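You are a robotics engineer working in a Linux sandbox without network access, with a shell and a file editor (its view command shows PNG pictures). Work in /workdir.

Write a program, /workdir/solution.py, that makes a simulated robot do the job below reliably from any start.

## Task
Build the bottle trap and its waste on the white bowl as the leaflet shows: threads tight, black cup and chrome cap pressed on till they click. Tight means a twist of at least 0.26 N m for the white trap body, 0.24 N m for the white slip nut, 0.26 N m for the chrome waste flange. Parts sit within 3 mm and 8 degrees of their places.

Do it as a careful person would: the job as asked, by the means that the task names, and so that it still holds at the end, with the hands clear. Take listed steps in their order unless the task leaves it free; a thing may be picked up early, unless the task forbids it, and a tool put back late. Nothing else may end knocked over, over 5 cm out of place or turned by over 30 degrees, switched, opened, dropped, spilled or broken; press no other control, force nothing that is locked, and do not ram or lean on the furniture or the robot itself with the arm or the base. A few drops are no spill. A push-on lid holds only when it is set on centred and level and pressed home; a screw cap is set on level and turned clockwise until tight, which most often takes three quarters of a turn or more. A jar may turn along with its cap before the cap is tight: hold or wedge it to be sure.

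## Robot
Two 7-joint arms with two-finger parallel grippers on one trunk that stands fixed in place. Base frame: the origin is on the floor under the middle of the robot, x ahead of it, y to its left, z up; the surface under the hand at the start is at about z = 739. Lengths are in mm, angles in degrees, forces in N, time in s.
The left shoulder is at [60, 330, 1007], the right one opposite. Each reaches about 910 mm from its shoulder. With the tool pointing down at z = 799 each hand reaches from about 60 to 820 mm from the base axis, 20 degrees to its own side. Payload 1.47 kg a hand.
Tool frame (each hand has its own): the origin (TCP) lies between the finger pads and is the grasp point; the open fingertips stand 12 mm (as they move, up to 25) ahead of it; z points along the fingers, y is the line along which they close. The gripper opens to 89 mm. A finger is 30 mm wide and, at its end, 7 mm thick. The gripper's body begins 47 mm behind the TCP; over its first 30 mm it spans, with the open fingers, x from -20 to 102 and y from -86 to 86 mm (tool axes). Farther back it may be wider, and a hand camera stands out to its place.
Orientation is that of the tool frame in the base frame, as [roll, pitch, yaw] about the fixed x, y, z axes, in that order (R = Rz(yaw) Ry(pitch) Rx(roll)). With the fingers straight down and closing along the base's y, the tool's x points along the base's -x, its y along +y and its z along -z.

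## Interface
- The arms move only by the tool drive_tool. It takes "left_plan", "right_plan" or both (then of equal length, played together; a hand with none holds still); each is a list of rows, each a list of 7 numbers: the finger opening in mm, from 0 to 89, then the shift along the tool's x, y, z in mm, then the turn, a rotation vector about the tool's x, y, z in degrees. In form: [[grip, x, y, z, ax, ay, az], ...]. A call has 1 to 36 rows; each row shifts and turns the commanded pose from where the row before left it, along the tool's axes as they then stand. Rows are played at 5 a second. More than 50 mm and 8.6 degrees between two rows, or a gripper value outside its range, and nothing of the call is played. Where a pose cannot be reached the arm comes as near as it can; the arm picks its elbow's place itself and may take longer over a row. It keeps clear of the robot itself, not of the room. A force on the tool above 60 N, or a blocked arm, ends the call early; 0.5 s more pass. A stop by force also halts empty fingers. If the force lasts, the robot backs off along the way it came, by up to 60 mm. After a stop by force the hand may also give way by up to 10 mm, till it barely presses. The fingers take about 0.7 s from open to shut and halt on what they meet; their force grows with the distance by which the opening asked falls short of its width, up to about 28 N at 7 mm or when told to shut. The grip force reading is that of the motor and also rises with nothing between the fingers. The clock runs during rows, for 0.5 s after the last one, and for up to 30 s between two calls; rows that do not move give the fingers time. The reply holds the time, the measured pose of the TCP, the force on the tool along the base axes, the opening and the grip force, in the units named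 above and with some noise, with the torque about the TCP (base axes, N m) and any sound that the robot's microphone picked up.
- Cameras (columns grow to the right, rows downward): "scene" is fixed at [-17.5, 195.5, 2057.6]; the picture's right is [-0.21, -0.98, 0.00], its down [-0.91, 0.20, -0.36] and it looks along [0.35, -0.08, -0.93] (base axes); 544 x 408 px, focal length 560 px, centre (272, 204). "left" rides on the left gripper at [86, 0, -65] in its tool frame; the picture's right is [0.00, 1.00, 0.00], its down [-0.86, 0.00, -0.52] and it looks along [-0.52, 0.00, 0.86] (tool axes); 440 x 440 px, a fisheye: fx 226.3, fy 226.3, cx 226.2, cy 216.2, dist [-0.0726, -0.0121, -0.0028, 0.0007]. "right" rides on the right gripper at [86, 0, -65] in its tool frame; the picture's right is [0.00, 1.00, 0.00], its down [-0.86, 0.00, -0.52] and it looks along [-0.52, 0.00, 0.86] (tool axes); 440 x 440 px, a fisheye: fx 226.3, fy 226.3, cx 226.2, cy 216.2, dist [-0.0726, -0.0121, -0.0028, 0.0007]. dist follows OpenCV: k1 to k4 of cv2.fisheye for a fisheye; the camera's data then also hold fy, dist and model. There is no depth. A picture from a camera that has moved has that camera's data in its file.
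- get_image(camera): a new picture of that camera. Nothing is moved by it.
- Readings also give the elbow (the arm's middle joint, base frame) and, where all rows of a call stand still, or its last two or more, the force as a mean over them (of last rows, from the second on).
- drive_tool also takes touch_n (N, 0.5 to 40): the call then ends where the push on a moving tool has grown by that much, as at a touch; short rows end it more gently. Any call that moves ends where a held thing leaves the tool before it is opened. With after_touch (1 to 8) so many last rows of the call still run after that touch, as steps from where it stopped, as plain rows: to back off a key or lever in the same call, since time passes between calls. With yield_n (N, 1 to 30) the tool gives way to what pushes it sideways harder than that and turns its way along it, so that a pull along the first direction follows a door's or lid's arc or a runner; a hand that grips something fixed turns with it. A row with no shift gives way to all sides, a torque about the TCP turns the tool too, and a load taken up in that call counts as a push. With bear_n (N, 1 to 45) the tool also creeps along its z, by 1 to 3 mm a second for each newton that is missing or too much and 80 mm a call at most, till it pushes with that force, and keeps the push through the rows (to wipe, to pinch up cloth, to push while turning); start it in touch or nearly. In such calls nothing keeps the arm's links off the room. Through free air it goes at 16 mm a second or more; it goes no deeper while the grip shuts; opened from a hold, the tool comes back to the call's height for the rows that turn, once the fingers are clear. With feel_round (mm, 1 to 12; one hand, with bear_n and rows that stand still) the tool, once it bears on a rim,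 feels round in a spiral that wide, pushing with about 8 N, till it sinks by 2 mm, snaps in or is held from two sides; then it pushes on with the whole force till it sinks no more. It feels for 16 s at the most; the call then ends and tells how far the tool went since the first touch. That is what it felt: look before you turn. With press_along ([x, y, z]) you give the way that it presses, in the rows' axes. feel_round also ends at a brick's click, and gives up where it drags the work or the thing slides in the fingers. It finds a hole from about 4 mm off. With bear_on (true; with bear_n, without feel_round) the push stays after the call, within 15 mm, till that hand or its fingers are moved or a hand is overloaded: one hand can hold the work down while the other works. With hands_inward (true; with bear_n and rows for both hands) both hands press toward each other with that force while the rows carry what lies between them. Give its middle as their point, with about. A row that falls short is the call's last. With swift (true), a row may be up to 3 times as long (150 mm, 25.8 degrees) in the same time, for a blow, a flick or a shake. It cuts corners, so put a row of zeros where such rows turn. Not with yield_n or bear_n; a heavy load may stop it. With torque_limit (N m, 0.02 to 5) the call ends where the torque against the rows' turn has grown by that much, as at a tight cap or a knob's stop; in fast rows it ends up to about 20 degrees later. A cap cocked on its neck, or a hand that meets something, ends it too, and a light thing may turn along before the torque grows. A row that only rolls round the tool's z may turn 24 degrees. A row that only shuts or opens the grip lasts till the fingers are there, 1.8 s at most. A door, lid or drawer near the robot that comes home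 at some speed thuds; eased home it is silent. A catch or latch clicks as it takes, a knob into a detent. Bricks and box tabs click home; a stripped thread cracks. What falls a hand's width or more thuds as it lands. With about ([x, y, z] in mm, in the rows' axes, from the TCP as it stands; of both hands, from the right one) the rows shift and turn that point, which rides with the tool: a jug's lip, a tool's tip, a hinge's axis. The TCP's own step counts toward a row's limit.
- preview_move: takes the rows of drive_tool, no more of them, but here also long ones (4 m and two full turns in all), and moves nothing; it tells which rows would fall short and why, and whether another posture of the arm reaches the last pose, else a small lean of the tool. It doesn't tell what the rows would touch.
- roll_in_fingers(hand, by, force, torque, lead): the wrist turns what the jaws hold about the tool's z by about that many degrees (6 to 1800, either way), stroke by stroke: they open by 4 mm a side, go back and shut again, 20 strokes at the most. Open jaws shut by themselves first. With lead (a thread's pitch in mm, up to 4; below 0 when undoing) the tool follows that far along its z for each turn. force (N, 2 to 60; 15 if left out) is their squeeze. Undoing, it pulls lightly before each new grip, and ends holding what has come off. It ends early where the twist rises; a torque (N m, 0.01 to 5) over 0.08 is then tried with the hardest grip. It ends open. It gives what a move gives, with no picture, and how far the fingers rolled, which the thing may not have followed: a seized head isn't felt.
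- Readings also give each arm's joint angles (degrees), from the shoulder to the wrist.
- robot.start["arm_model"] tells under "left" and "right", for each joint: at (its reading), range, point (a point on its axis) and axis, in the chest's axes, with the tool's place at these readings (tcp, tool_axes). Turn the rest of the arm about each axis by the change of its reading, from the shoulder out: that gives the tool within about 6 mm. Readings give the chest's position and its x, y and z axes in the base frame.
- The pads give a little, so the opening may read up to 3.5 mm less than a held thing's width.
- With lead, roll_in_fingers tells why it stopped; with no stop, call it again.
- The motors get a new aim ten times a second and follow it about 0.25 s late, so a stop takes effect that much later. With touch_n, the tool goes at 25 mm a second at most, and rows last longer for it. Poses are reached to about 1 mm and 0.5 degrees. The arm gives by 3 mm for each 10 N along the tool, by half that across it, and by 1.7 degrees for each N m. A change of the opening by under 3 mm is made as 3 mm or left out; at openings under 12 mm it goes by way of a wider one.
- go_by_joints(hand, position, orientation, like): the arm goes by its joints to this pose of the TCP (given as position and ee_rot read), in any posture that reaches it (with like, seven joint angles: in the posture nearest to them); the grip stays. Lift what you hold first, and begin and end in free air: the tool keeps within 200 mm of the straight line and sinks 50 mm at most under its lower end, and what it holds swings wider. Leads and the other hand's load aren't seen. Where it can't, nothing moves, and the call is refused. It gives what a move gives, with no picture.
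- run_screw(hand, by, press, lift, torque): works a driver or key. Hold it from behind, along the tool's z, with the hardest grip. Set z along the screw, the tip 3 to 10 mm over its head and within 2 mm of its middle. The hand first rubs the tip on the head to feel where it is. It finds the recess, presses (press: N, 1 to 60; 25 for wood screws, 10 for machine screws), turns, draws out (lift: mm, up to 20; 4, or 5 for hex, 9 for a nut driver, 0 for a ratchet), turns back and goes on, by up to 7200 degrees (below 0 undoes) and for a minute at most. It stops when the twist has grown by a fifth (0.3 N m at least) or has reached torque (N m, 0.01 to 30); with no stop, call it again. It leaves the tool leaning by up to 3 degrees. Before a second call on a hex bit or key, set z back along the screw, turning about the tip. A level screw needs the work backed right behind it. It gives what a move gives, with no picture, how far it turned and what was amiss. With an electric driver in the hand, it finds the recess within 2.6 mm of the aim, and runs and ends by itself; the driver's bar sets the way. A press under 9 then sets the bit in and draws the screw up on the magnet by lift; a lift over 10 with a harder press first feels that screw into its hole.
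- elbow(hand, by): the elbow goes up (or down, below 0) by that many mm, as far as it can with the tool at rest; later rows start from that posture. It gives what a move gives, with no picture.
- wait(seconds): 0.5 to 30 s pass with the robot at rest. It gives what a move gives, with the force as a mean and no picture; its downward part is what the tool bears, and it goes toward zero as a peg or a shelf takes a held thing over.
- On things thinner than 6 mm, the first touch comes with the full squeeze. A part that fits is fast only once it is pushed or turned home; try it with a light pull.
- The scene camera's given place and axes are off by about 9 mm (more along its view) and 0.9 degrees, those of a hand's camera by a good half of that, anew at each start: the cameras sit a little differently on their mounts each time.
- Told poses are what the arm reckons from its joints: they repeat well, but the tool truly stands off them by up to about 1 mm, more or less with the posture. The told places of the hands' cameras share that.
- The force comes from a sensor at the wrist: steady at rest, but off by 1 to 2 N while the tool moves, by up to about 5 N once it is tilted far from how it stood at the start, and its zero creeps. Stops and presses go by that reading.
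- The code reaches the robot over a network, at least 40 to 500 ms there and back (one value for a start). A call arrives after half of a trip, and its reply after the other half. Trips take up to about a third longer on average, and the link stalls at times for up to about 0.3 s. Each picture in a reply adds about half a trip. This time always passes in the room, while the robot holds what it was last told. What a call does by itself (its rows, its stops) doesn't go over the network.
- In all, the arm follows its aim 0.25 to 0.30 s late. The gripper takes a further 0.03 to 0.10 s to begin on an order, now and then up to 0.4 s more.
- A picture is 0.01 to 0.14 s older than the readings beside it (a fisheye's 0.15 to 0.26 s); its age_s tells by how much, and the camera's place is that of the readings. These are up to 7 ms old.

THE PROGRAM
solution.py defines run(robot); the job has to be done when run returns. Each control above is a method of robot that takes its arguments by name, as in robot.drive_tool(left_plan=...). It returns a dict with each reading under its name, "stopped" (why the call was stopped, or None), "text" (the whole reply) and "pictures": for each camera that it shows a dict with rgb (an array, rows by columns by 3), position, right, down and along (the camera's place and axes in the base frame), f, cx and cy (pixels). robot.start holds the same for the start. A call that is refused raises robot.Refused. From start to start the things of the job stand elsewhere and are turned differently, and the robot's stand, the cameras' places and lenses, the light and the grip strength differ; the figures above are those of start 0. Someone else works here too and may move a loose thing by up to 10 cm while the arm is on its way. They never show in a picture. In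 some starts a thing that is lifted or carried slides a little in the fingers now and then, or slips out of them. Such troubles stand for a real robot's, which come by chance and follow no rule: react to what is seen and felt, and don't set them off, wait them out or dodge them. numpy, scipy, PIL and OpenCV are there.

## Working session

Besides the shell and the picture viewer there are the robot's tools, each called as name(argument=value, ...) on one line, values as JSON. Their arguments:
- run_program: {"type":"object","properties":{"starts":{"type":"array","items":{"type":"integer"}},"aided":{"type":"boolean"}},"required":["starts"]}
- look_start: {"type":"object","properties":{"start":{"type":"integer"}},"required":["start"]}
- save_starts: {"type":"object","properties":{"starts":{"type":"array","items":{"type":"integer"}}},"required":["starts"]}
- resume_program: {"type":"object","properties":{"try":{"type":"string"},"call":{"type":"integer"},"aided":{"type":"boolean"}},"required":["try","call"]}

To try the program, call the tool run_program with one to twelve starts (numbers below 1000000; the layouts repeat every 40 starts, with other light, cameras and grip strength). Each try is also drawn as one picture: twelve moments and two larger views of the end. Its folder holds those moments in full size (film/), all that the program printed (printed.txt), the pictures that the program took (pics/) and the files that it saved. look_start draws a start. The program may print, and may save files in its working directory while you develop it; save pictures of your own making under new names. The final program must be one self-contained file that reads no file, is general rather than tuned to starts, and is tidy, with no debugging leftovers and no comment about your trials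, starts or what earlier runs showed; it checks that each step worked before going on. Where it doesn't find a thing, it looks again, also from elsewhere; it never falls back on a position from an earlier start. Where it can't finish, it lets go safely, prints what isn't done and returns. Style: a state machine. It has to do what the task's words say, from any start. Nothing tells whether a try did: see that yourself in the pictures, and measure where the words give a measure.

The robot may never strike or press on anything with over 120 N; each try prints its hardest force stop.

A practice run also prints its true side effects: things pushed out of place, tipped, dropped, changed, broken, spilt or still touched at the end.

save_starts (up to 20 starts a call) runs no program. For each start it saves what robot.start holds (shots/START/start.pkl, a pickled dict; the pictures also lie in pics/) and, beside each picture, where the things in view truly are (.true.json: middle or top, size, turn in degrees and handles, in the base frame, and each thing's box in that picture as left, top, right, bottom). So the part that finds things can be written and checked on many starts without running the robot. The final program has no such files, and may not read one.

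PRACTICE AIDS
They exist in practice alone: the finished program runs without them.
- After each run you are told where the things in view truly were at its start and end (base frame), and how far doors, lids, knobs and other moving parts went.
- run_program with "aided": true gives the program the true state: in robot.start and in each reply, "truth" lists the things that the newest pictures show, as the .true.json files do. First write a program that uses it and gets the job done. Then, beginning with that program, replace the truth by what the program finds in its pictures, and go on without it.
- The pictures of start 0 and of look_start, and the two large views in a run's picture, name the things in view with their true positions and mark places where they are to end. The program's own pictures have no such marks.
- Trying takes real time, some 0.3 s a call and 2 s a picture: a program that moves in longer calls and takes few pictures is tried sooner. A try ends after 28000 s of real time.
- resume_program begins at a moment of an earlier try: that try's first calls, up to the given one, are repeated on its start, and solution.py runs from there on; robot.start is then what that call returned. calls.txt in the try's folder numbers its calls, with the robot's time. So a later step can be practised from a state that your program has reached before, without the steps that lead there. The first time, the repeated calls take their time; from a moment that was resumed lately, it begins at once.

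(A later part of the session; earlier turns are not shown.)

```bash
cd /workdir; ls; ls runs | tail -30; wc -l src/*.py
```

```text
dev
old
pics
runs
shots
solution.py
src
start0
052_start3012
052_start3014
052_start3016
052_start3017
052_start3019
052_start3020
052_start3021
052_start3022
052_start3023
053_start3022
054_start1014
054_start1020
054_start1075
054_start2000
054_start2022
054_start3014
054_start3019
054_start3022
055_start3024
055_start3025
055_start3026
055_start3027
055_start3028
055_start3029
055_start3030
055_start3031
055_start3032
055_start3033
055_start3034
055_start3035
   134 src/a_geom.py
    76 src/b_cam.py
   108 src/c_shape.py
   107 src/d_fit.py
   159 src/e_kit.py
   243 src/e_search.py
   285 src/f_arm.py
   306 src/g_plan.py
   117 src/h_wrench.py
   671 src/i_build.py
  2206 total
```

```bash
cd /workdir; cat src/i_build.py
```

```text
# ------------------------------------------------------- the state machine

HOVER = 16.0
MOST_SETBACKS = 8
MOST_ATTEMPTS = 14
PECKS = [radius * turn(Z * 360 * number / count)[:, 0]
         for radius, count in ((0, 2), (0.9, 5), (1.8, 9), (2.8, 12)) for number in range(count)]


class State(Enum):
    CALIBRATE = auto()
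    SURVEY = auto()
    CHOOSE = auto()
    LOCATE = auto()
    GRASP = auto()
    SET_DOWN = auto()
    SET_ON = auto()
    PRESS = auto()
    SCREW = auto()
    AIM_OUTLET = auto()
    CHECK = auto()
    INSPECT = auto()
    RECOVER = auto()
    FINISH = auto()


class Destination(NamedTuple):
    state: State         # that takes a part there
    places: list         # the part's poses to choose from
    way_out: np.ndarray  # the shift by which the hand leaves


class Builder:
    """Each state has a method of its name, which returns the next state or raises a Setback."""

    def __init__(self, robot):
        self.link, self.bench = Link(robot), Bench()
        self.pilot = Pilot(self.link, self.bench)
        self.bowl, _, self.body, _, _, self.nut, self.cup, *_ = self.bench.kit
        self.arm, self.part, self.views, self.destination = self.pilot.arms[0], self.bench.loose[0], [], None
        self.setbacks, self.attempts, self.surveys, self.is_on_stack, self.last_setback = 0, 0, 0, False, None

    def run(self):
        state = State.CALIBRATE
        while state is not None:
            try:
                state = getattr(self, state.name.lower())()
            except Setback as setback:
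                print(f"{state.name}: {setback}")
                self.last_setback = setback
                self.setbacks += setback.weight
                self.pilot.variety = 0.5 * self.setbacks
                state = State.RECOVER if self.setbacks < MOST_SETBACKS else State.FINISH

    # Getting to know the work place

    def calibrate(self):
        """Finds the bowl, calibrates both arms on it, then finds the board and the leaflet."""
        self.bowl.pose, self.bench.level = None, TABLE + BOARD_THICKNESS
        for arm in self.pilot.arms:
            arm.calibration = Calibration()
            arm.swing_to(arm.home, arm.kinematics.solve(arm.home))
        views = [view for arm in self.pilot.arms for view in self.calibrate_arm(arm)]
        rotation = find_board(views, self.bench.level)[:3, :3]
        self.bench.board = pose(self.bowl.pose[:3, 3], rotation) @ pose(-BOWL_ON_BOARD)
        self.bench.leaflet = find_leaflet(views, self.bench.board)
        self.bench.peg = apply(self.bench.board, PEG)
        return State.SURVEY

    def calibrate_arm(self, arm):
        """Looks at the bowl from all sides and touches its rim; returns two views of the whole table."""
        known, overviews, views, feet = self.bowl.pose, [], [], []
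        for sideways in (300, 100, -100):
            place = [510 + 25 * (self.setbacks % 3), (sideways - 50 * (self.setbacks % 2)) * arm.side, TABLE + 310]
            tool = pose(place, turn(Z * 180) @ DOWN @ turn(Y * 31))
            arm.swing_to(tool, arm.kinematics.solve(tool))
            arm.set_grip(0)
            overviews.append(arm.look())
        arm.calibration.white = np.percentile(overviews[-1].rgb, 85, axis=(0, 1))
        foot = apply(find_board(overviews, self.bench.level), BOWL_ON_BOARD) if known is None else known[:3, 3]
        for distance in (130, 80, 80, 80, 80):
            self.bowl.pose, self.bench.level = pose(foot), foot[2]
            views.append(self.pilot.look_at(arm, foot + Z * self.bowl.shape.height, distance, views[-2:]))
            arm.calibration.mount = np.eye(4)
            feet.append(find_bowl(self.bowl, views[-1], foot))
            if feet[-1] is None:
                raise Setback("the bowl isn't to be seen")
            foot = guess_mount(views, feet)
        _, foot = fit_mount(self.bowl, views + overviews, foot, 9)
        self.bowl.pose, self.bench.level = pose(foot), foot[2]
        error = Z * self.press_home(self.bowl, [arm], 22)
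        arm.calibration.mount = shifted(arm.calibration.mount, error @ views[0].told[:3, :3])
        score, foot = fit_mount(self.bowl, views + overviews, foot + error, 0)
        if score < 0.72 - 0.05 * self.setbacks or (known is not None and norm(foot - known[:3, 3]) > 8):
            raise Setback(f"the {arm.name} camera's views of the bowl don't agree")
        self.bowl.pose = pose(foot) if known is None else known
        self.bench.level = self.bowl.pose[2, 3]
        arm.calibration.offset = self.bowl.pose[:3, 3] - foot
        arm.settle()
        self.pilot.park(arm)
        return overviews[:2]

    def survey(self):
        """Finds all loose parts."""
        self.look_for(self.bench.loose, is_wide=self.surveys > 0)
        self.surveys += 1
        missing = [part for part in self.bench.loose if part.pose is None]
        self.is_on_stack = self.part in missing
        if missing and (self.surveys == 1 or self.is_on_stack):
            raise Setback(f"the {missing[0].name} isn't to be seen")
        return State.CHOOSE

    def look_for(self, parts, is_wide=False):
        """Looks over the board, or also widely round it, and notes where some parts are seen."""
        length, width = BOARD_HALF
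        places = [(0.2, -0.5), (0.2, 0.5), (0.62, 0.5), (0.62, -0.5), (1.05, -0.5), (1.05, 0.5)]
        if is_wide:
            places += [(1.5, 0.7), (1.5, -0.7), (0.9, -1.2), (0.3, -1.2), (0.9, 1.3), (1.4, 1.6), (1.9, 0)]
        views = []
        for arm in (self.arm, self.arm.mate):
            eyes = [(-arm.side * x * length, y * width, 240 + 20 * (self.surveys % 3)) for x, y in places]
            views += self.pilot.look_down(arm, apply(self.bench.board, eyes))
        reach = np.array([width + 110, length + 150]) + 250 * is_wide
        taken = self.bench.sites([self.bowl])
        for part, where in find_parts(parts, views, self.bench.board[:3, 3], reach, taken).items():
            part.pose = where

    def choose(self):
        """Takes the leaflet's next part, or first one that stands where the body's outlet will sweep."""
        if not self.bench.loose:
            return State.FINISH
        self.part, self.is_on_stack = self.bench.loose[0], False
        if self.part.pose is None:
            return State.SURVEY
        if self.part is self.body:
            self.part = next(filter(self.is_in_the_way, self.bench.loose[1:]), self.body)
        return State.LOCATE

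    def is_in_the_way(self, part):
        if part.pose is None:
            return False
        skin = part.skin - self.bowl.pose[:3, 3]
        return np.any((skin[:, 2] > 52) & (norm(skin[:, :2]) < 68))

    # Fetching a part

    def look_round(self, point, distance):
        views = [self.pilot.look_at(self.arm, point, distance)]
        return views + [self.pilot.look_at(self.arm, point, distance, views)]

    def locate(self):
        """Looks at the part from close by; if it has gone, searches round there."""
        part, level = self.part, self.bench.level
        plan = self.setbacks % 3 < 2 and self.plan_grasp()
        self.arm = plan[1] if plan else self.pilot.nearer(part.middle)
        try:
            self.views = self.look_round(part.middle, 65 + part.shape.extent)
        except Setback:
            if plan is None:
                self.rule_out_place()
            raise
        score, where = refine(part, self.views, part.pose, level)
        if score > CERTAIN and self.is_at(part, where, self.views[-1]):
            part.pose = where
            return State.GRASP
        taken = self.bench.sites(other for other in self.bench.kit if other is not part)
        for views in (self.views, self.views[-1:]):
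            found = find_parts([part], views, np.array([*part.middle[:2], level]), (130, 130), taken)
            if found and self.is_at(part, found[part], self.views[-1]):
                moved = apart(found[part], part.pose)[0] > 25 or len(views) == 1
                part.pose = found[part]
                if moved:
                    raise Setback(f"the {part.name} has moved")
                return State.GRASP
        if score < POSSIBLE:
            self.rule_out_place()
        part.pose = None
        raise Setback(f"the {part.name} has gone")

    def rule_out_place(self):
        """Notes that the part isn't where it seemed to be. If it was carried, it may have fallen onto the stack."""
        self.part.not_at += (self.part.middle,)
        self.part.pose, self.is_on_stack = None, self.attempts > 0

    def is_at(self, part, where, view):
        score, seen = rated_fit(part, [view], where, (1.5, 1.5, 0, 0, 0, 0), 3, self.hiders(part))
        return score > POSSIBLE and apart(seen, where)[0] < 3

    def destinations(self):
        """Where the part may go next, the best first."""
        part = self.part
        if part is self.bench.loose[0]:
            yield Destination(State.SET_ON, [self.bench.on_stack(part.rest, yaw) for yaw in AZIMUTHS],
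                              Z * max(part.entry + HOVER - part.rest, 35))
        yield from self.resting_places(part.pose)

    def resting_places(self, origin):
        """Free places on the board for the part to stand at and, if it is lying, to lie at."""
        part = self.part
        spots = self.bench.free_spots(part, origin[:3, 3])
        lying = next(tilt for tilt in (*part.tilts, 90) if tilt > 40)
        for tilts in [[0], [lying, -lying]][:1 + (tilt_of(origin) > 40)]:
            attitudes = [part.shape.resting(tilt) for tilt in tilts]
            yield Destination(State.SET_DOWN, [pose(spot, turn(Z * yaw)) @ attitude for spot in spots
                                               for yaw in AZIMUTHS[::2] for attitude in attitudes], Z * STAND_OFF)

    def way_up(self):
        if self.is_on_stack:
            return Z * max(STAND_OFF, self.bench.level + self.part.entry + HOVER - self.part.pose[2, 3])
        return STAND_OFF * (self.part.pose[:3, 2] if tilt_of(self.part.pose) < 30 else Z)

    def way_aside(self):
        return np.zeros(3) if self.is_on_stack else self.bench.way_aside(self.part)

    def plan_grasp(self):
        """A grasp that suits both where the part lies and where it goes: that destination, the arm and its load."""
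        part, work = self.part, [self.part, *self.bench.stack]
        way_up, way_aside = self.way_up(), self.way_aside()
        for destination in self.destinations():
            state, places, way_out = destination
            least, plan = np.inf, None
            ways = [(hold, lean) for hold in part.holds for lean in hold.leans]
            for (rank, (hold, lean)), arm in itertools.product(enumerate(ways), self.pilot.arms):
                penalty = 0.3 * rank * part.pose[2, 2] ** 2 + 0.4 * (arm is not self.arm)
                tools = [tool for tool in (part.pose @ hold.tool(azimuth, lean) for azimuth in AZIMUTHS)
                         if penalty < least and tool[2, 2] < -0.3 and abs(tool[2, 1]) < 0.45]
                gaps = hold.clear, hold.width
                room = Room(self.bench, arm, gaps, work if self.is_on_stack else [part])
                if way_aside.any():
                    tools = [tool for tool in tools if room.cost(shifted(tool, way_aside), way_up) < np.inf]
                cost, tool = self.pilot.best(room, tools, way_up)
                if penalty + cost < least:
                    room = Room(self.bench, arm, gaps, work if state is State.SET_ON else (), [part])
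                    in_tool = inverse(tool) @ part.pose
                    grasp = hold.tool(90, lean) if part.shape.is_round else inverse(in_tool)
                    cost += penalty + self.pilot.best(room, places @ grasp, way_out)[0]
                    if cost < least:
                        least, plan = cost, (destination, arm, Load(part, hold, part.pose, grasp, in_tool))
            if plan:
                return plan
        return None

    def grasp(self):
        """Makes sure that the part is still there, takes it and lifts it."""
        self.count_attempt()
        plan = self.plan_grasp()
        if plan is None:
            self.part.pose = None
            raise Setback(f"there is no way to take the {self.part.name}")
        self.destination, arm, load = plan
        self.arm, part, hold, way_up = arm, self.part, load.hold, self.way_up()
        self.pilot.approach(arm, part.pose @ inverse(load.in_tool), way_up, max(hold.clear, 40))
        view = arm.look()
        if not self.is_on_stack:
            if not self.is_at(part, part.pose, view):
                raise Setback(f"the {part.name} has moved")
            where = refine(part, [*self.views, view], part.pose, self.bench.level)[1]
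            part.pose = pose(where[:3, 3], swing(part.pose[:3, 2], where[:3, 2]) @ part.pose[:3, :3])
        arm.set_grip(hold.clear)
        arm.reach_in(part.pose @ inverse(load.in_tool))
        try:
            arm.set_grip(hold.grip)
            if not arm.has(hold):
                raise Setback(f"the fingers have missed the {part.name}")
        except Setback:
            arm.set_grip(hold.clear)
            raise
        load.in_tool = inverse(arm.tool) @ part.pose
        load.in_tool[1, 3] -= apply(load.in_tool, Z * hold.height)[1]
        way_aside = self.way_aside()
        arm.load, part.pose, part.not_at = load, None, ()
        self.is_on_stack, self.link.clicks = False, 0
        if way_aside.any():
            arm.move(shifted(arm.aim, Z * 5), 3)
            arm.move(shifted(arm.aim, way_aside), 8)
        arm.back_out()
        self.see_load(arm.look())
        return self.destination.state

    def see_load(self, view):
        """Measures how the part sits in the fingers."""
        arm, part, load = self.arm, self.part, self.arm.load
        if not arm.has(load.hold):
            arm.load = None
            raise Setback(f"the {part.name} has slipped out")
        guess, closing = arm.tool @ load.in_tool, arm.tool[:3, 1]
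        across = unit(np.cross(closing, Z))
        axes = np.column_stack([across, closing, np.cross(across, closing)])
        score, where = rated_fit(part, [view], guess, (1, 0.3, 0.4, 0.3, 1.5, 0.3), 4, axes=axes)
        for reach in (7, 14):
            slid_score, slid = rated_fit(part, [view], guess, (6, 0.5, 6, 1, 10, 1), reach, axes=axes)
            if slid_score > score + (0.04 if apart(slid, where)[0] > 3 else 0.08):
                score, where = slid_score, slid
        if score < LIKELY - 0.03 * self.setbacks:
            load.slack = part.shape.extent
            raise Setback(f"the {part.name} isn't seen in the fingers")
        load.in_tool = inverse(arm.tool) @ where

    def carry(self, destinations, lift):
        """Takes the load to above the first destination that it can reach; returns the tool's pose down there."""
        arm, load = self.arm, self.arm.load
        for state, places, way_out in destinations:
            room = Room(self.bench, arm, (load.hold.clear, load.hold.width), self.bench.stack * (state is State.SET_ON))
< truncated lines 304-371 >
...ECKS[misses]
            if misses > 1:
                arm.play([shifted(arm.aim, Z * 2), pose([x, y, arm.aim[2, 3] + 2], centre[:3, :3])])
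            arm.feel(pose([x, y, floor + part.rest - 3], centre[:3, :3]), force=7 if misses else 4)
            height = arm.tool[2, 3] - floor
            if height < part.rest + (1.3 if misses < 6 else 3.0):
                return
            if height < lowest - 2.5:
                centre, lowest, misses = pose([x, y, 0], centre[:3, :3]), height, 0
            misses += 1
        raise Setback(f"the {part.name} doesn't go on")

    def push_on(self):
        """Pushes the load down with the fingers that carry it, harder and harder till it is home and gives no more."""
        arm, part, load = self.arm, self.part, self.arm.load
        arm.set_grip(load.hold.grip - load.hold.ease)
        tool, height = arm.aim, np.inf
        for force in np.arange(14, part.push + 1, 8):
            arm.bear(force, tool)
            before, height = height, (arm.tool @ load.in_tool)[2, 3] - self.bench.level
            if force > 0.6 * part.push and before - 0.5 < height < part.home + 1.2:
                break
        arm.bear(0, tool)

    def hiders(self, part):
        return [(other.shape, other.pose) for other in self.bench.stack if other is not part]

    def press(self):
        """Presses the part home."""
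        part = self.part
        excess = self.press_home(part, self.pilot.arms, 5)
        if part.clicks and not self.link.clicks:
            raise Setback(f"the {part.name} hasn't clicked")
        if not -2.5 < excess < 2.0:
            raise Setback(f"the {part.name} stands {excess:.1f} mm off its place")
        return State.CHECK

    def press_home(self, part, arms, beyond):
        """Presses on a part, harder and harder till it is home; returns how far above that it stands."""
        hold, way_out = part.press, self.bench.way_over(part, part.press)
        arm, tool = self.plan_press(part, arms, way_out)
        self.arm = arm
        self.pilot.approach(arm, tool, way_out, hold.grip)
        arm.settle()
        arm.move(pose([*tool[:2, 3], arm.aim[2, 3] - 5], tool[:3, :3]))
        excess = np.inf
        try:
            for force in part.forces:
                was_home, excess = excess < 1.2, self.press_with(force, hold, tool, beyond)
                if excess < -beyond or (self.link.clicks if part.clicks else was_home and excess < 1.2):
                    break
        finally:
            arm.bear(0, tool)
            arm.set_grip(arm.gap + 12 if arm.gap > hold.grip + 3 else hold.clear)
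        arm.back_out()
        if excess < -beyond:
            raise Setback(f"the hand has passed by the {part.name}")
        return excess

    def plan_press(self, part, arms, way_out):
        """The arm and the pose to press with. The fingers close across the way that a loaded arm drifts."""
        hold, plans = part.press, []
        for arm, (rank, lean) in itertools.product(arms, enumerate(hold.leans)):
            penalty = rank + (arm is not self.arm)
            if penalty < min(plans, key=first, default=[np.inf])[0]:
                tools = [self.bench.on_stack(part.home) @ hold.tool(azimuth, lean) for azimuth in AZIMUTHS]
                tools = [tool for tool in tools if abs(tool[:3, 1] @ arm.outward(tool[:3, 3])) < 0.3]
                room = Room(self.bench, arm, [hold.grip], self.bench.stack, [part])
                cost, tool = self.pilot.best(room, tools, way_out)
                plans.append((cost + penalty, arm, tool))
        cost, arm, tool = min(plans, key=first)
        if cost == np.inf:
            raise Setback(f"there is no way to press on the {part.name}")
        return arm, tool

    def press_with(self, force, hold, tool, beyond):
        """Follows a part down with some force, as long as it gives way; returns how far above a pose that ends."""
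        arm, excess = self.arm, np.inf
        for _ in range(8):
            if arm.read("contact_force")[2] < 4 and not arm.feel(shifted(tool, -Z * beyond)):
                return -np.inf
            before = arm.tool[2, 3]
            met = arm.bear(force, tool)
            excess = arm.tool[2, 3] + hold.give * met - tool[2, 3]
            if excess < -beyond or (met > 0.6 * force and (excess < 1.2 or before - arm.tool[2, 3] < 2)):
                break
        return excess

    def screw(self):
        """Screws the part tight."""
        wrench = Wrench(self.pilot, self.part)
        self.arm = wrench.arm
        try:
            is_tight = self.screw_body(wrench) if self.part is self.body else self.screw_held(wrench)
        finally:
            wrench.release()
        if not is_tight:
            raise Setback(f"the {self.part.name} doesn't get tight")
        return State.CHECK

    def screw_body(self, wrench):
        """The bowl is pressed to the board, and at last wedged. The barrel, by the outlet, takes the final twist."""
        helper = wrench.arm.mate
        wedge = self.plan_wedge(wrench, helper)
        azimuth = wrench.middle + 12 + (0 if wedge is None else wrap(heading(-wedge[:3, 2]) - wrench.middle))
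        wrench.descend()
        if not self.body.turned:
            wrench.turn(self.outlet_past(azimuth + 245 + THREAD_TURN) - 360, 26)
        wrench.run_on(22, 50)
        wrench.turn(max(self.outlet_past(azimuth + 188) - 10, 0))
        wrench.go_round(azimuth + wrap(self.outlet_past(azimuth + 198)))
        if wedge is None or self.setbacks % 3 == 2:
            wrench.change_hold(BODY_COLLAR)
            return wrench.nip(54, 40)
        wrench.change_hold(BODY_BARREL)
        wrench.bear(0)
        outward = unit(-wedge[:3, 2] * [1, 1, 0])
        self.pilot.approach(helper, wedge, -STAND_OFF * wedge[:3, 2], WEDGE_GAP, alone=False)
        helper.reach_in(shifted(wedge, 7 * outward))
        try:
            if not helper.feel(shifted(wedge, -8 * outward)):
                raise Setback("the hand that wedges hasn't met the bowl")
            wrench.bear(12)
            helper.move(helper.loaded(helper.tool, 26, outward), 3)
            is_tight = wrench.nip(12, 32)
        finally:
            for place in (helper.tool, shifted(wedge, 7 * outward)):
                helper.move(place, 5)
                if helper.gap > WEDGE_GAP + 3:  # the fingers have slid round the bowl
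                    helper.set_grip(WEDGE_GAP + 19)
            helper.back_out()
            helper.set_grip(WEDGE_GAP)
        self.pilot.park(helper)
        return is_tight

    def plan_wedge(self, wrench, helper):
        """The pose at which the other hand jams the bowl in its holder, if possible well off the turning arm."""
        posture = wrench.arm.kinematics.solve(wrench.seat @ BODY_BARREL.tool(wrench.middle, wrench.lean))
        room = Room(self.bench, helper, [WEDGE_GAP], gone=[self.body, *self.bench.stack],
                    obstacles=wrench.arm.kinematics.hull(wrench.arm.joints if posture is None else posture))
        for angles in (np.arange(72, 145, 8), np.arange(32, 72, 8)):
            sides = wrench.middle + wrench.arm.side * angles
            wedges = [self.bench.on_stack(0) @ wedge_pose(side, lean) for side in sides for lean in (42, 38)
                      if wrench.low + 23 < side < wrench.high - 11]
            if (wedge := self.pilot.best(room, wedges, back=STAND_OFF)[1]) is not None:
                return wedge
        return None

    def screw_held(self, wrench):
        """The other hand holds against: the body's outlet for the nut, the cup for the flange."""
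        helper = wrench.arm.mate
        if self.part is self.nut:
            hold, tools = OUTLET_HOLD, self.outlet_grasps(self.body.pose)
        else:
            hold, tools = CUP_HOLD, [self.cup.pose @ CUP_HOLD.tool(yaw, *CUP_HOLD.leans) for yaw in AZIMUTHS]
        room = Room(self.bench, helper, (hold.clear, hold.width), [self.part, *self.bench.stack])
        tool = self.pilot.choose("hold against", room, self.off_the_turning_arm(tools), back=STAND_OFF)
        self.pilot.approach(helper, tool, -STAND_OFF * tool[:3, 2], hold.clear, alone=False)
        try:
            helper.reach_in(tool)
            helper.set_grip(0)
            if not helper.has(hold):
                raise Setback("the hand that holds against has no grip")
            wrench.descend()
            wrench.run_on(6, 90)
            is_tight = wrench.nip(4, 90)
            wrench.release()
        finally:
            helper.set_grip(hold.clear)
        self.pilot.park(helper)
        return is_tight

    def off_the_turning_arm(self, tools):
        """Those poses at which the hand that holds against comes from its own side of the stack."""
        arm = self.pilot.nearer(self.bowl.middle)
        ahead = heading(arm.outward(self.bowl.middle))
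        return [tool for tool in tools if 85 < arm.side * (heading(tool[:3, 2]) - ahead) % 360 < 200]

    def outlet_grasps(self, body_pose):
        return self.off_the_turning_arm(body_pose @ OUTLET.frame @ OUTLET_HOLD.tool(180, lean)
                                        for lean in OUTLET_HOLD.leans)

    def outlet_past(self, direction):
        """How far the outlet has to turn clockwise to point in a direction."""
        return (heading(self.body.pose[:3, 0]) - direction) % 360

    def turn_due(self):
        """How far the outlet has to turn: to the hand that holds against the nut, and after that along the board."""
        if self.part is not self.body:
            angle = self.outlet_past(heading(self.bench.board[:3, 0]))
            return angle if abs(wrap(angle)) > 4 else 0
        helper = self.pilot.nearer(self.bowl.middle).mate
        room = Room(self.bench, helper, [OUTLET_HOLD.clear], gone=self.bench.kit[:self.bench.kit.index(self.cup)])
        tools = [tool for yaw in AZIMUTHS for tool in self.outlet_grasps(self.bench.on_stack(self.body.home, yaw))]
        least, tool = self.pilot.best(room, tools, back=STAND_OFF)
        if self.pilot.best(room, self.outlet_grasps(self.body.pose), back=STAND_OFF)[0] <= least + 1.5:
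            return 0
        return self.outlet_past(heading(-tool[:3, 2]))

    def aim_outlet(self):
        """Turns the whole stack, always clockwise so that no thread comes loose."""
        self.count_attempt()
        angle, wrench = self.turn_due(), Wrench(self.pilot, self.part)
        aimed = self.body.pose @ pose(rotation=turn(-Z * angle))
        try:
            wrench.descend()
            wrench.turn(angle)
        finally:
            wrench.release()
        self.body.pose = aimed
        return State.CHECK

    # Checking, and coping

    def find_on_stack(self, heights):
        """Looks for the part on the stack's axis, near some heights; returns how sure that is, and its pose."""
        part = self.part
        top = max(part.home + part.shape.height, self.bench.highest.home + self.bench.highest.shape.height)
        self.views = self.look_round(self.bench.on_stack(top)[:3, 3], 55)
        if self.body in (part, *self.bench.stack) and not self.see_outlet() and part.twist:
            return 0.0, part.pose
        yaw = heading(self.body.pose[:3, 0]) if part.twist else 0
        return max((rated_fit(part, self.views, self.bench.on_stack(height, yaw), (1.5, 1.5, 3, 2, 2, 0),
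                              hiders=self.hiders(part)) for height in heights), key=first)

    def see_outlet(self):
        """Tells if the body's outlet is seen on the stack, and notes its direction."""
        barrel, seat = Shape(self.body.shape.lathes[0]), self.bench.on_stack(self.body.home)
        if self.part is self.body:  # wedging the bowl can shift the board
            seen, score = fit_pose(barrel, self.views, seat, (3, 3, 2, 0, 0, 0), 9, self.hiders(self.body))
            if score > LIKELY:
                seat[:2, 3] = seen[:2, 3]
                for built in self.bench.stack:
                    built.pose[:2, 3] = seen[:2, 3]
        score, yaw = find_outlet(self.views, seat, [*self.hiders(self.body), (barrel, seat)])
        if score > LIKELY:
            self.body.pose = self.bench.on_stack(self.body.home, yaw)
        return score > LIKELY

    def check(self):
        """Sees that the part sits at its place, and notes where exactly that is."""
        part = self.part
        score, where = self.find_on_stack([part.home])
        excess = where[2, 3] - self.bench.level - part.home
        if score < LIKELY or not -4 < excess < 1.2 + 0.25 * self.setbacks or tilt_of(where) > 4 + 0.5 * self.setbacks:
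            raise Setback(f"the {part.name} isn't seen at its place")
        part.pose = pose([*apply(where, 2 * part.shape.middle)[:2], self.bench.level + part.home], upright(where))
        if part.twist and self.turn_due():
            return State.AIM_OUTLET
        self.bench.stack.append(part)
        self.setbacks, self.attempts, self.surveys, self.pilot.variety, self.is_on_stack = 0, 0, 0, 0.0, False
        return State.CHOOSE

    def count_attempt(self):
        """Keeps the states from going round in a circle."""
        self.attempts += 1
        if self.attempts > MOST_ATTEMPTS:
            raise Setback(f"there is no progress with the {self.part.name}")

    def inspect(self):
        """Finds out what has become of a part that was left on the stack."""
        part = self.part
        score, where = self.find_on_stack(np.arange(part.home, part.entry + 6, 6))
        if score < LIKELY + 0.02 * self.setbacks:
            part.pose = None
            return State.CHOOSE
        part.pose = where
        height = where[2, 3] - self.bench.level
        if part.settles and height < part.home + 1 and tilt_of(where) < 4:
            return State.CHECK
        is_seated = height < part.rest + 3 and tilt_of(where) < 8
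        if not is_seated and not part.turned:
            return State.GRASP
        return State.PRESS if part.press else State.SCREW

    def recover(self):
        """Draws the hands back and picks the state to go on with."""
        for arm in self.pilot.arms:
            arm.back_out()
        if self.bench.board is None:
            return State.CALIBRATE
        if self.arm.load:
            return State.SET_DOWN
        if isinstance(self.last_setback, Obstacle):
            self.look_for(self.bench.loose[1:] if self.is_on_stack else self.bench.loose)
        return State.INSPECT if self.is_on_stack else State.CHOOSE

    def finish(self):
        """Puts down what is still held, takes the hands away and tells how far the job got."""
        steps = [self.set_down] * bool(self.arm.load) + [partial(self.pilot.park, arm) for arm in self.pilot.arms]
        for step in steps:
            try:
                step()
            except Setback as setback:
                print(f"FINISH: {setback}")
        missing = ", ".join(part.name for part in self.bench.loose)
        print(f"Not done, not built in: {missing}." if missing else "The bottle trap is built.")


def run(robot):
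    Builder(robot).run()
```

```bash
cd /workdir; sed -n 298,378p src/i_build.py
```

```text
    def carry(self, destinations, lift):
        """Takes the load to above the first destination that it can reach; returns the tool's pose down there."""
        arm, load = self.arm, self.arm.load
        for state, places, way_out in destinations:
            room = Room(self.bench, arm, (load.hold.clear, load.hold.width), self.bench.stack * (state is State.SET_ON))
            cost, tool = self.pilot.best(room, places @ load.grasp, way_out)
            if cost < np.inf:
                self.pilot.approach(arm, tool, Z * lift)
                arm.retreat = tool[:3, 3] + way_out, Z
                return tool
        raise Setback(f"there is no way to put down the {self.part.name}")

    def let_go(self):
        arm, load = self.arm, self.arm.load
        self.part.pose, arm.load = arm.tool @ load.in_tool, None
        arm.set_grip(load.hold.clear)
        arm.back_out()

    def set_down(self):
        """Puts the part on a free spot of the board, or else back, to take it anew from there."""
        arm, load = self.arm, self.arm.load
        back = Destination(State.SET_DOWN, [load.origin], Z * STAND_OFF)
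        destinations = [*self.resting_places(load.origin)][::-1 if load.slack else 1] + [back]
        place = self.carry(destinations, STAND_OFF + load.slack) @ inverse(load.grasp)
        held = arm.aim @ load.in_tool
        tool = pose(place[:3, 3], swing(held[:3, 2], place[:3, 2]) @ held[:3, :3]) @ inverse(load.in_tool)
        arm.move(shifted(tool, Z * (22 + load.slack)), 14)
        for _ in range(2):
            if not arm.feel(shifted(tool, -Z * 4)) or arm.tool[2, 3] < tool[2, 3] + 4 + load.slack:
                self.let_go()
                return State.CHOOSE
        load.slack += self.part.shape.extent / 2
        raise Setback(f"something is under the {self.part.name}")

    # Building it in

    def set_on(self):
        """Lines the part up with the stack by sight, lowers it by touch and lets go."""
        arm, part, load, support = self.arm, self.part, self.arm.load, self.bench.highest
        self.carry([self.destination], part.entry + HOVER - part.rest)
        for _ in range(3):
            view = arm.look()
            self.see_load(view)
            held = arm.tool @ load.in_tool
            seen, score = fit_pose(support.shape, [view], support.pose, (0.7, 0.7, 0.3, 0, 0, 0), 4,
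                                   [(part.shape, held), *self.hiders(support)])
            if score > LIKELY:
                support.pose[:2, 3] = seen[:2, 3]
            elif 0 < score < 0.3 - 0.02 * self.setbacks and support is not self.cup:  # whose inside shows no edges
                raise Setback(f"the {support.name} is no longer seen at its place")
            lined_up = pose(self.bench.on_stack(part.entry + HOVER)[:3, 3], upright(held))
            if max(apart(held, lined_up)) < 2.5:
                break
            arm.move(lined_up @ inverse(load.in_tool), 10)
        arm.move(shifted(lined_up, Z * (4 - HOVER)) @ inverse(load.in_tool), 6)
        self.lower()
        self.is_on_stack, part.turned = True, 0.0
        try:
            if part.push:
                self.push_on()
        finally:
            self.let_go()
        if part.settles:
            return State.CHECK
        return State.PRESS if part.press else State.SCREW

    def lower(self):
        """Lowers the load to its rest; where it catches, pecks round that place."""
        arm, part = self.arm, self.part
        centre, lowest, misses = arm.aim, np.inf, 0
        floor = self.bench.level + arm.aim[2, 3] - (arm.aim @ arm.load.in_tool)[2, 3]
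        while misses < len(PECKS):
            x, y, _ = centre[:3, 3] + PECKS[misses]
            if misses > 1:
                arm.play([shifted(arm.aim, Z * 2), pose([x, y, arm.aim[2, 3] + 2], centre[:3, :3])])
            arm.feel(pose([x, y, floor + part.rest - 3], centre[:3, :3]), force=7 if misses else 4)
            height = arm.tool[2, 3] - floor
            if height < part.rest + (1.3 if misses < 6 else 3.0):
                return
            if height < lowest - 2.5:
```

```bash
cd /workdir; cat src/g_plan.py
```

```text
# ---------------------------------------------------------------- planning

TABLE = 739.0
FARTHEST = 680.0
STAND_OFF = 48.0
AZIMUTHS = range(0, 360, 15)


@dataclass
class Load:
    """A part in the fingers."""
    part: Part
    hold: Hold
    origin: np.ndarray   # the part's pose before it was taken
    grasp: np.ndarray    # the tool's pose on the part, as planned
    in_tool: np.ndarray  # the part's pose on the tool, as measured
    slack: float = 0.0   # how far it may hang below that


class Bench:
    """What is known of the work place."""

    def __init__(self):
        self.kit = make_kit()
        self.stack = self.kit[:1]
        self.level = TABLE + BOARD_THICKNESS
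        self.board = None
        self.leaflet, self.peg = np.zeros((2, 1, 3))

    @property
    def loose(self):
        return self.kit[len(self.stack):]

    @property
    def highest(self):
        return max(self.stack, key=lambda part: part.home + part.shape.height)

    def placed(self, but):
        """The parts whose poses are known, except for some."""
        return [part for part in self.kit if part.pose is not None and part not in but]

    def on_stack(self, height, yaw=0.0):
        """The pose on the stack's axis at a height above the board."""
        return pose([*self.highest.pose[:2, 3], self.level + height], turn(Z * yaw))

    def way_over(self, part, hold):
        """The shift that takes the fingertips from a hold on a built-in part to above the stack."""
        top = max(part.rest + part.shape.height, self.highest.home + self.highest.shape.height)
        return Z * (top + 28 - part.home - hold.height)

    def way_aside(self, part):
        """The least level shift that takes a loose part out from under the stack."""
        overhang = cKDTree(np.vstack([built.skin for built in self.stack])[:, :2])
        others = cKDTree(np.vstack([self.peg, self.leaflet, *(other.skin for other in self.placed(but=[part]))]))

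        def room(shift):
            return min(overhang.query((part.skin + shift)[:, :2])[0].min(), others.query(part.skin + shift)[0].min())

        if overhang.query(part.skin[:, :2])[0].min() > 8:
            return np.zeros(3)
        shifts = [distance * turn(Z * azimuth)[:, 0] for distance in range(0, 50, 7) for azimuth in AZIMUTHS]
        return max(shifts, key=lambda shift: min(room(shift), 10) - 0.05 * norm(shift))

    def floor(self, points):
        """The height of the board or the table under some points."""
        if self.board is None:
            return self.level
        on_board = np.all(np.abs(apply(inverse(self.board), points)[..., :2]) < BOARD_HALF, axis=-1)
        return self.level - BOARD_THICKNESS * ~on_board

    def sites(self, parts):
        """The places that the leaflet and some parts take up."""
        sheet = self.leaflet[self.leaflet[:, 2] > self.level + 45]
        return [*sheet[::3], *(part.middle for part in parts if part.pose is not None)]

    def free_spots(self, part, near):
        """Places on the board with room for a part, the best first."""
        reach = BOARD_HALF - 55
        spots = apply(self.board, np.mgrid[-reach[0]:reach[0]:15, -reach[1]:reach[1] - 30:15, 0:1].reshape(3, -1).T)
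        others = self.placed(but=[part])
        room = cKDTree(np.vstack([self.peg, *(other.skin for other in others)])[:, :2]).query(spots[:, :2])[0]
        bulky = [other.middle for other in others if other in self.stack or not other.shape.is_round]
        merit = (np.minimum(room, 80) + np.minimum(cKDTree(bulky).query(spots)[0], 180)
                 - 0.05 * norm(spots - near) - 0.1 * np.abs(spots[:, 0] - 480))
        chosen = []
        for spot in spots[np.argsort(-merit)]:
            if len(chosen) < 4 and all(norm(spot - other) > 50 for other in chosen):
                chosen.append(spot)
        return chosen


class Room:
    """The free space for one arm, with the fingers at some openings.

    The fingers and the load may touch the parts that are worked on.
    """

    def __init__(self, bench, arm, gaps, work=(), gone=(), obstacles=()):
        self.bench, self.arm = bench, arm
        self.boxes = np.concatenate([hand_boxes(gap) for gap in gaps])
        self.is_finger = self.boxes[:, 1, 2] > 0
        self.corners = np.array([list(itertools.product(*box.T)) for box in self.boxes])
        placed = bench.placed(but=gone)
        self.work = np.concatenate([np.empty((0, 3))] + [part.skin for part in placed if part in work])
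        others = [part.skin for part in placed if part not in work]
        self.things = cKDTree(np.concatenate([bench.leaflet, bench.peg, *others, *obstacles]))

    @staticmethod
    def _distance(boxes, points):
        points = points[np.all((points > boxes.min(axis=(0, 1)) - 30) & (points < boxes.max(axis=(0, 1)) + 30), axis=1)]
        outside = np.maximum(np.maximum(boxes[:, :1] - points, points - boxes[:, 1:]), 0)
        return np.sqrt(np.einsum("ijk,ijk->ij", outside, outside).min(initial=900))

    def _load_at(self, tool):
        load = self.arm.load
        if load is None:
            return np.empty((0, 3))
        points = apply(tool @ load.in_tool, load.part.shape.skin[::3])
        points[::2] -= Z * load.slack
        return points

    def clearance(self, tool, joints):
        """How far arm, hand and load keep from everything; no more than 30 mm is told."""
        limbs, radii = self.arm.kinematics.limbs(joints)
        corners, load = apply(tool, self.corners), self._load_at(tool)
        heights = (corners[..., 2] - self.bench.floor(corners)).min(axis=1)
        return min(self._distance(self.boxes, apply(inverse(tool), self.things.data)),
                   8 * self._distance(self.boxes[~self.is_finger], apply(inverse(tool), self.work)),
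                   np.where(self.is_finger, 12 * (heights + 2.5), heights).min(),
                   np.min(np.minimum(self.things.query(limbs)[0], limbs[:, 2] - self.bench.level) - radii),
                   self.things.query(load, distance_upper_bound=30)[0].min(initial=30))

    def headroom(self, tool):
        """How far hand and load are above the tallest of the loose parts."""
        points = np.vstack([*apply(tool, self.corners), self._load_at(tool)])
        return points[:, 2].min() - self.bench.level - TALLEST

    def cost(self, tool, way_out=np.zeros(3)):
        """How bad it is to work at a pose that is reached and left along a shift; infinite if it can't be done."""
        joints, strain, clearance = None, 0, np.inf
        for share in np.linspace(0, 1, int(norm(way_out) / 40 + 1.9)):
            there = shifted(tool, share * way_out)
            joints = self.arm.kinematics.solve(there, joints)
            if joints is None or (clearance := min(clearance, self.clearance(there, joints))) < 3:
                return np.inf
            strain = max(strain, self.arm.kinematics.strain(joints, 4))
        travel, slant = np.abs(joints - self.arm.joints).max(), tool[2, 1]
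        return strain + (max(0, 25 - clearance) / 10) ** 2 + (4 * slant) ** 2 + travel / 300

    def exits(self, tool, joints):
        """Places in free air that straight moves join to a pose: the distance, the pose and the joints of each."""
        back = -self.arm.outward(tool[:3, 3])
        overhead = tool[:3, 3] + 80 * Z
        away = unit((overhead - self.things.data[self.things.query(overhead)[1]]) * [1, 1, 0])
        directions = unit([Z, Z + back, Z + away, -tool[:3, 2], Z - back, back, Z])
        margins = np.minimum(self.clearance(tool, joints) - 2, [8, 8, 8, 8, 8, 8, 4])
        for detour, (direction, least) in enumerate(zip(directions, margins)):
            posture, wanted = joints, 20 * bool(detour)
            for distance in range(0, 321, 20):
                there = shifted(tool, distance * direction)
                posture = self.arm.kinematics.solve(there, posture) if distance else joints
                if posture is None or (clearance := self.clearance(there, posture)) < least:
                    break
                if distance >= wanted and clearance > 18 and self.headroom(there) > 10:
                    yield distance + 15 * detour, there, posture
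                    wanted = distance + 60

    def can_swing(self, start, end, margin, headroom):
        """If the way from one posture to another is clear, with all joints turning steadily."""
        forward = self.arm.kinematics.forward
        a, b = forward(start)[0][:3, 3], forward(end)[0][:3, 3]
        count = int(norm(a - b) / 20 + np.abs(end - start).max() / 7) + 2
        for share in sorted(np.linspace(0, 1, count + 1), key=lambda share: abs(share - 0.5)):
            joints = start + share * (end - start)
            tool = forward(joints)[0]
            if (tool[0, 3] > max(a[0] + 40, b[0] + 40, FARTHEST) or self.headroom(tool) < headroom
                    or self.clearance(tool, joints) < margin):
                return False
        return True


class Pilot:
    """Takes the arms to their places and to viewpoints, round everything that is known."""

    def __init__(self, link, bench):
        self.bench = bench
        self.arms = left, right = [Arm(link, name) for name in HANDS]
        left.mate, right.mate = right, left
        self.random, self.variety = np.random.default_rng(0), 0.0

    def nearer(self, point):
        return min(self.arms, key=lambda arm: norm(point - arm.kinematics.shoulder))

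    def best(self, room, poses, way_out=np.zeros(3), back=0):
        """The least cost among poses that are left by a shift or backward, and that pose.

        After a setback, chance has a say.
        """
        options = [(room.cost(tool, way_out - back * tool[:3, 2]) + self.variety * self.random.random(), tool)
                   for tool in poses]
        for cost, tool in sorted(options, key=first):
            stand_off = shifted(tool, way_out - back * tool[:3, 2])
            joints = room.arm.kinematics.solve(stand_off) if cost < np.inf else None
            if joints is not None and any(room.exits(stand_off, joints)):
                return cost, tool
        return np.inf, None

    def choose(self, purpose, *arguments, **options):
        cost, tool = self.best(*arguments, **options)
        if cost == np.inf:
            raise Setback(f"there is no way to {purpose}")
        return tool

    def go(self, arm, target, opening=None, alone=True):
        """Takes an arm to a pose in free air, where it arrives with some opening."""
        if alone:
            self.park(arm.mate)
        arm.back_out()
        gaps = arm.gap, arm.gap if opening is None else opening
        leaving, both, arriving = (Room(self.bench, arm, some, obstacles=arm.mate.hull())
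                                   for some in (gaps[:1], gaps, gaps[1:]))
        goal = arm.kinematics.solve(target)
        if goal is None:
            raise Setback(f"the {arm.name} arm doesn't reach there")
        if apart(arm.tool, target)[0] < 160 and both.can_swing(arm.joints, goal, 12, -TALLEST):
            stops = [(target, goal)]
        else:
            (way_up, _), *stops = self._route(both, leaving.exits(arm.aim, arm.joints), arriving.exits(target, goal))
            if apart(arm.aim, way_up)[0] > 1:
                arm.move(way_up)
        arm.set_grip(arm.grip if opening is None else opening)
        for there, joints in stops:
            if np.abs(joints - arm.joints).max() > 3:
                arm.swing_to(there, joints)
        if max(apart(arm.aim, target)) > 0.3:
            arm.move(target, 16)

    @staticmethod
    def _route(room, starts, ends):
        """Poses and postures from one of some places to one of others, by way of the arm's home if need be."""
        home = 0, room.arm.home, room.arm.kinematics.solve(room.arm.home)
        clear = {}

        def is_clear(a, b):
            if (id(a), id(b)) not in clear:
                clear[id(a), id(b)] = room.can_swing(a[2], b[2], 15, 0)
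            return clear[id(a), id(b)]

        pairs = sorted(itertools.product(starts, ends), key=lambda pair: pair[0][0] + pair[1][0])
        for route in pairs + [(start, home, end) for start, end in pairs]:
            if all(map(is_clear, route, route[1:])):
                return [stop[1:] for stop in route]
        raise Setback(f"there is no clear way for the {room.arm.name} arm")

    def approach(self, arm, tool, way_out, opening=None, alone=True):
        """Takes an arm to a stand-off from its work, to which it will also draw back."""
        self.go(arm, shifted(tool, way_out), opening, alone)
        arm.retreat = tool[:3, 3] + way_out, unit(way_out)

    def park(self, arm):
        if apart(arm.tool, arm.home)[0] > 20:
            self.go(arm, arm.home, alone=False)

    def look_at(self, arm, point, distance, views=()):
        """A view of a point from about some distance before the TCP, from another side than the views so far."""
        outward = arm.outward(point)
        room, options = Room(self.bench, arm, [arm.gap]), []
        stack = cKDTree(np.vstack([part.skin for part in self.bench.stack]))

        def is_useful(tool, parallax):
            sight = apply(tool, CAMERA) - point
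            leeway = stack.query(point + np.linspace(50 * unit(sight), sight, 20))[0].min()
            return leeway > 16 - 5 * self.variety and all(angle_between(sight, view.eye - point) > parallax
                                                          for view in views)

        for further, lean in itertools.product((0, 50, 110, 180), (0, 15, -15, 30, -30, 45, 60)):
            penalty = further / 50 + abs(lean) / 25
            if penalty < min(options, key=first, default=[np.inf])[0]:
                rotations = [turn(np.cross(outward, Z) * lean) @ turn(Z * yaw) @ DOWN for yaw in AZIMUTHS[::2]]
                poses = [pose(point - rotation[:, 2] * (distance + further), rotation) for rotation in rotations]
                wanted = (75 - 20 * self.variety) * np.arctan2(CAMERA[0], distance + further - CAMERA[2])
                cost, tool = self.best(room, [tool for tool in poses if is_useful(tool, wanted)])
                options.append((cost + penalty, tool))
        cost, tool = min(options, key=first)
        if cost == np.inf:
            raise Setback("there is no viewpoint within reach")
        self.go(arm, tool)
        return arm.look()

    def look_down(self, arm, eyes):
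        """Views straight down, from as near to each of some places as the camera gets."""
        views = []
        for eye in eyes:
            room, outward = Room(self.bench, arm, [0]), arm.outward(eye)
            rotations = [turn(Z * (heading(outward) + 180 + yaw)) @ DOWN @ turn(Y * lean)
                         for yaw, lean in ((0, 31), (0, 15), (50, 20), (-50, 20), (140, 15), (-140, 15))]
            for shift in (0, 60 * outward, -60 * outward, 80 * Z, -130 * outward, 130 * outward):
                poses = [pose(eye + shift - rotation @ CAMERA, rotation) for rotation in rotations]
                cost, tool = self.best(room, poses)
                if cost < 4:
                    self.go(arm, tool, 0)
                    views.append(arm.look())
                    break
        return views
```

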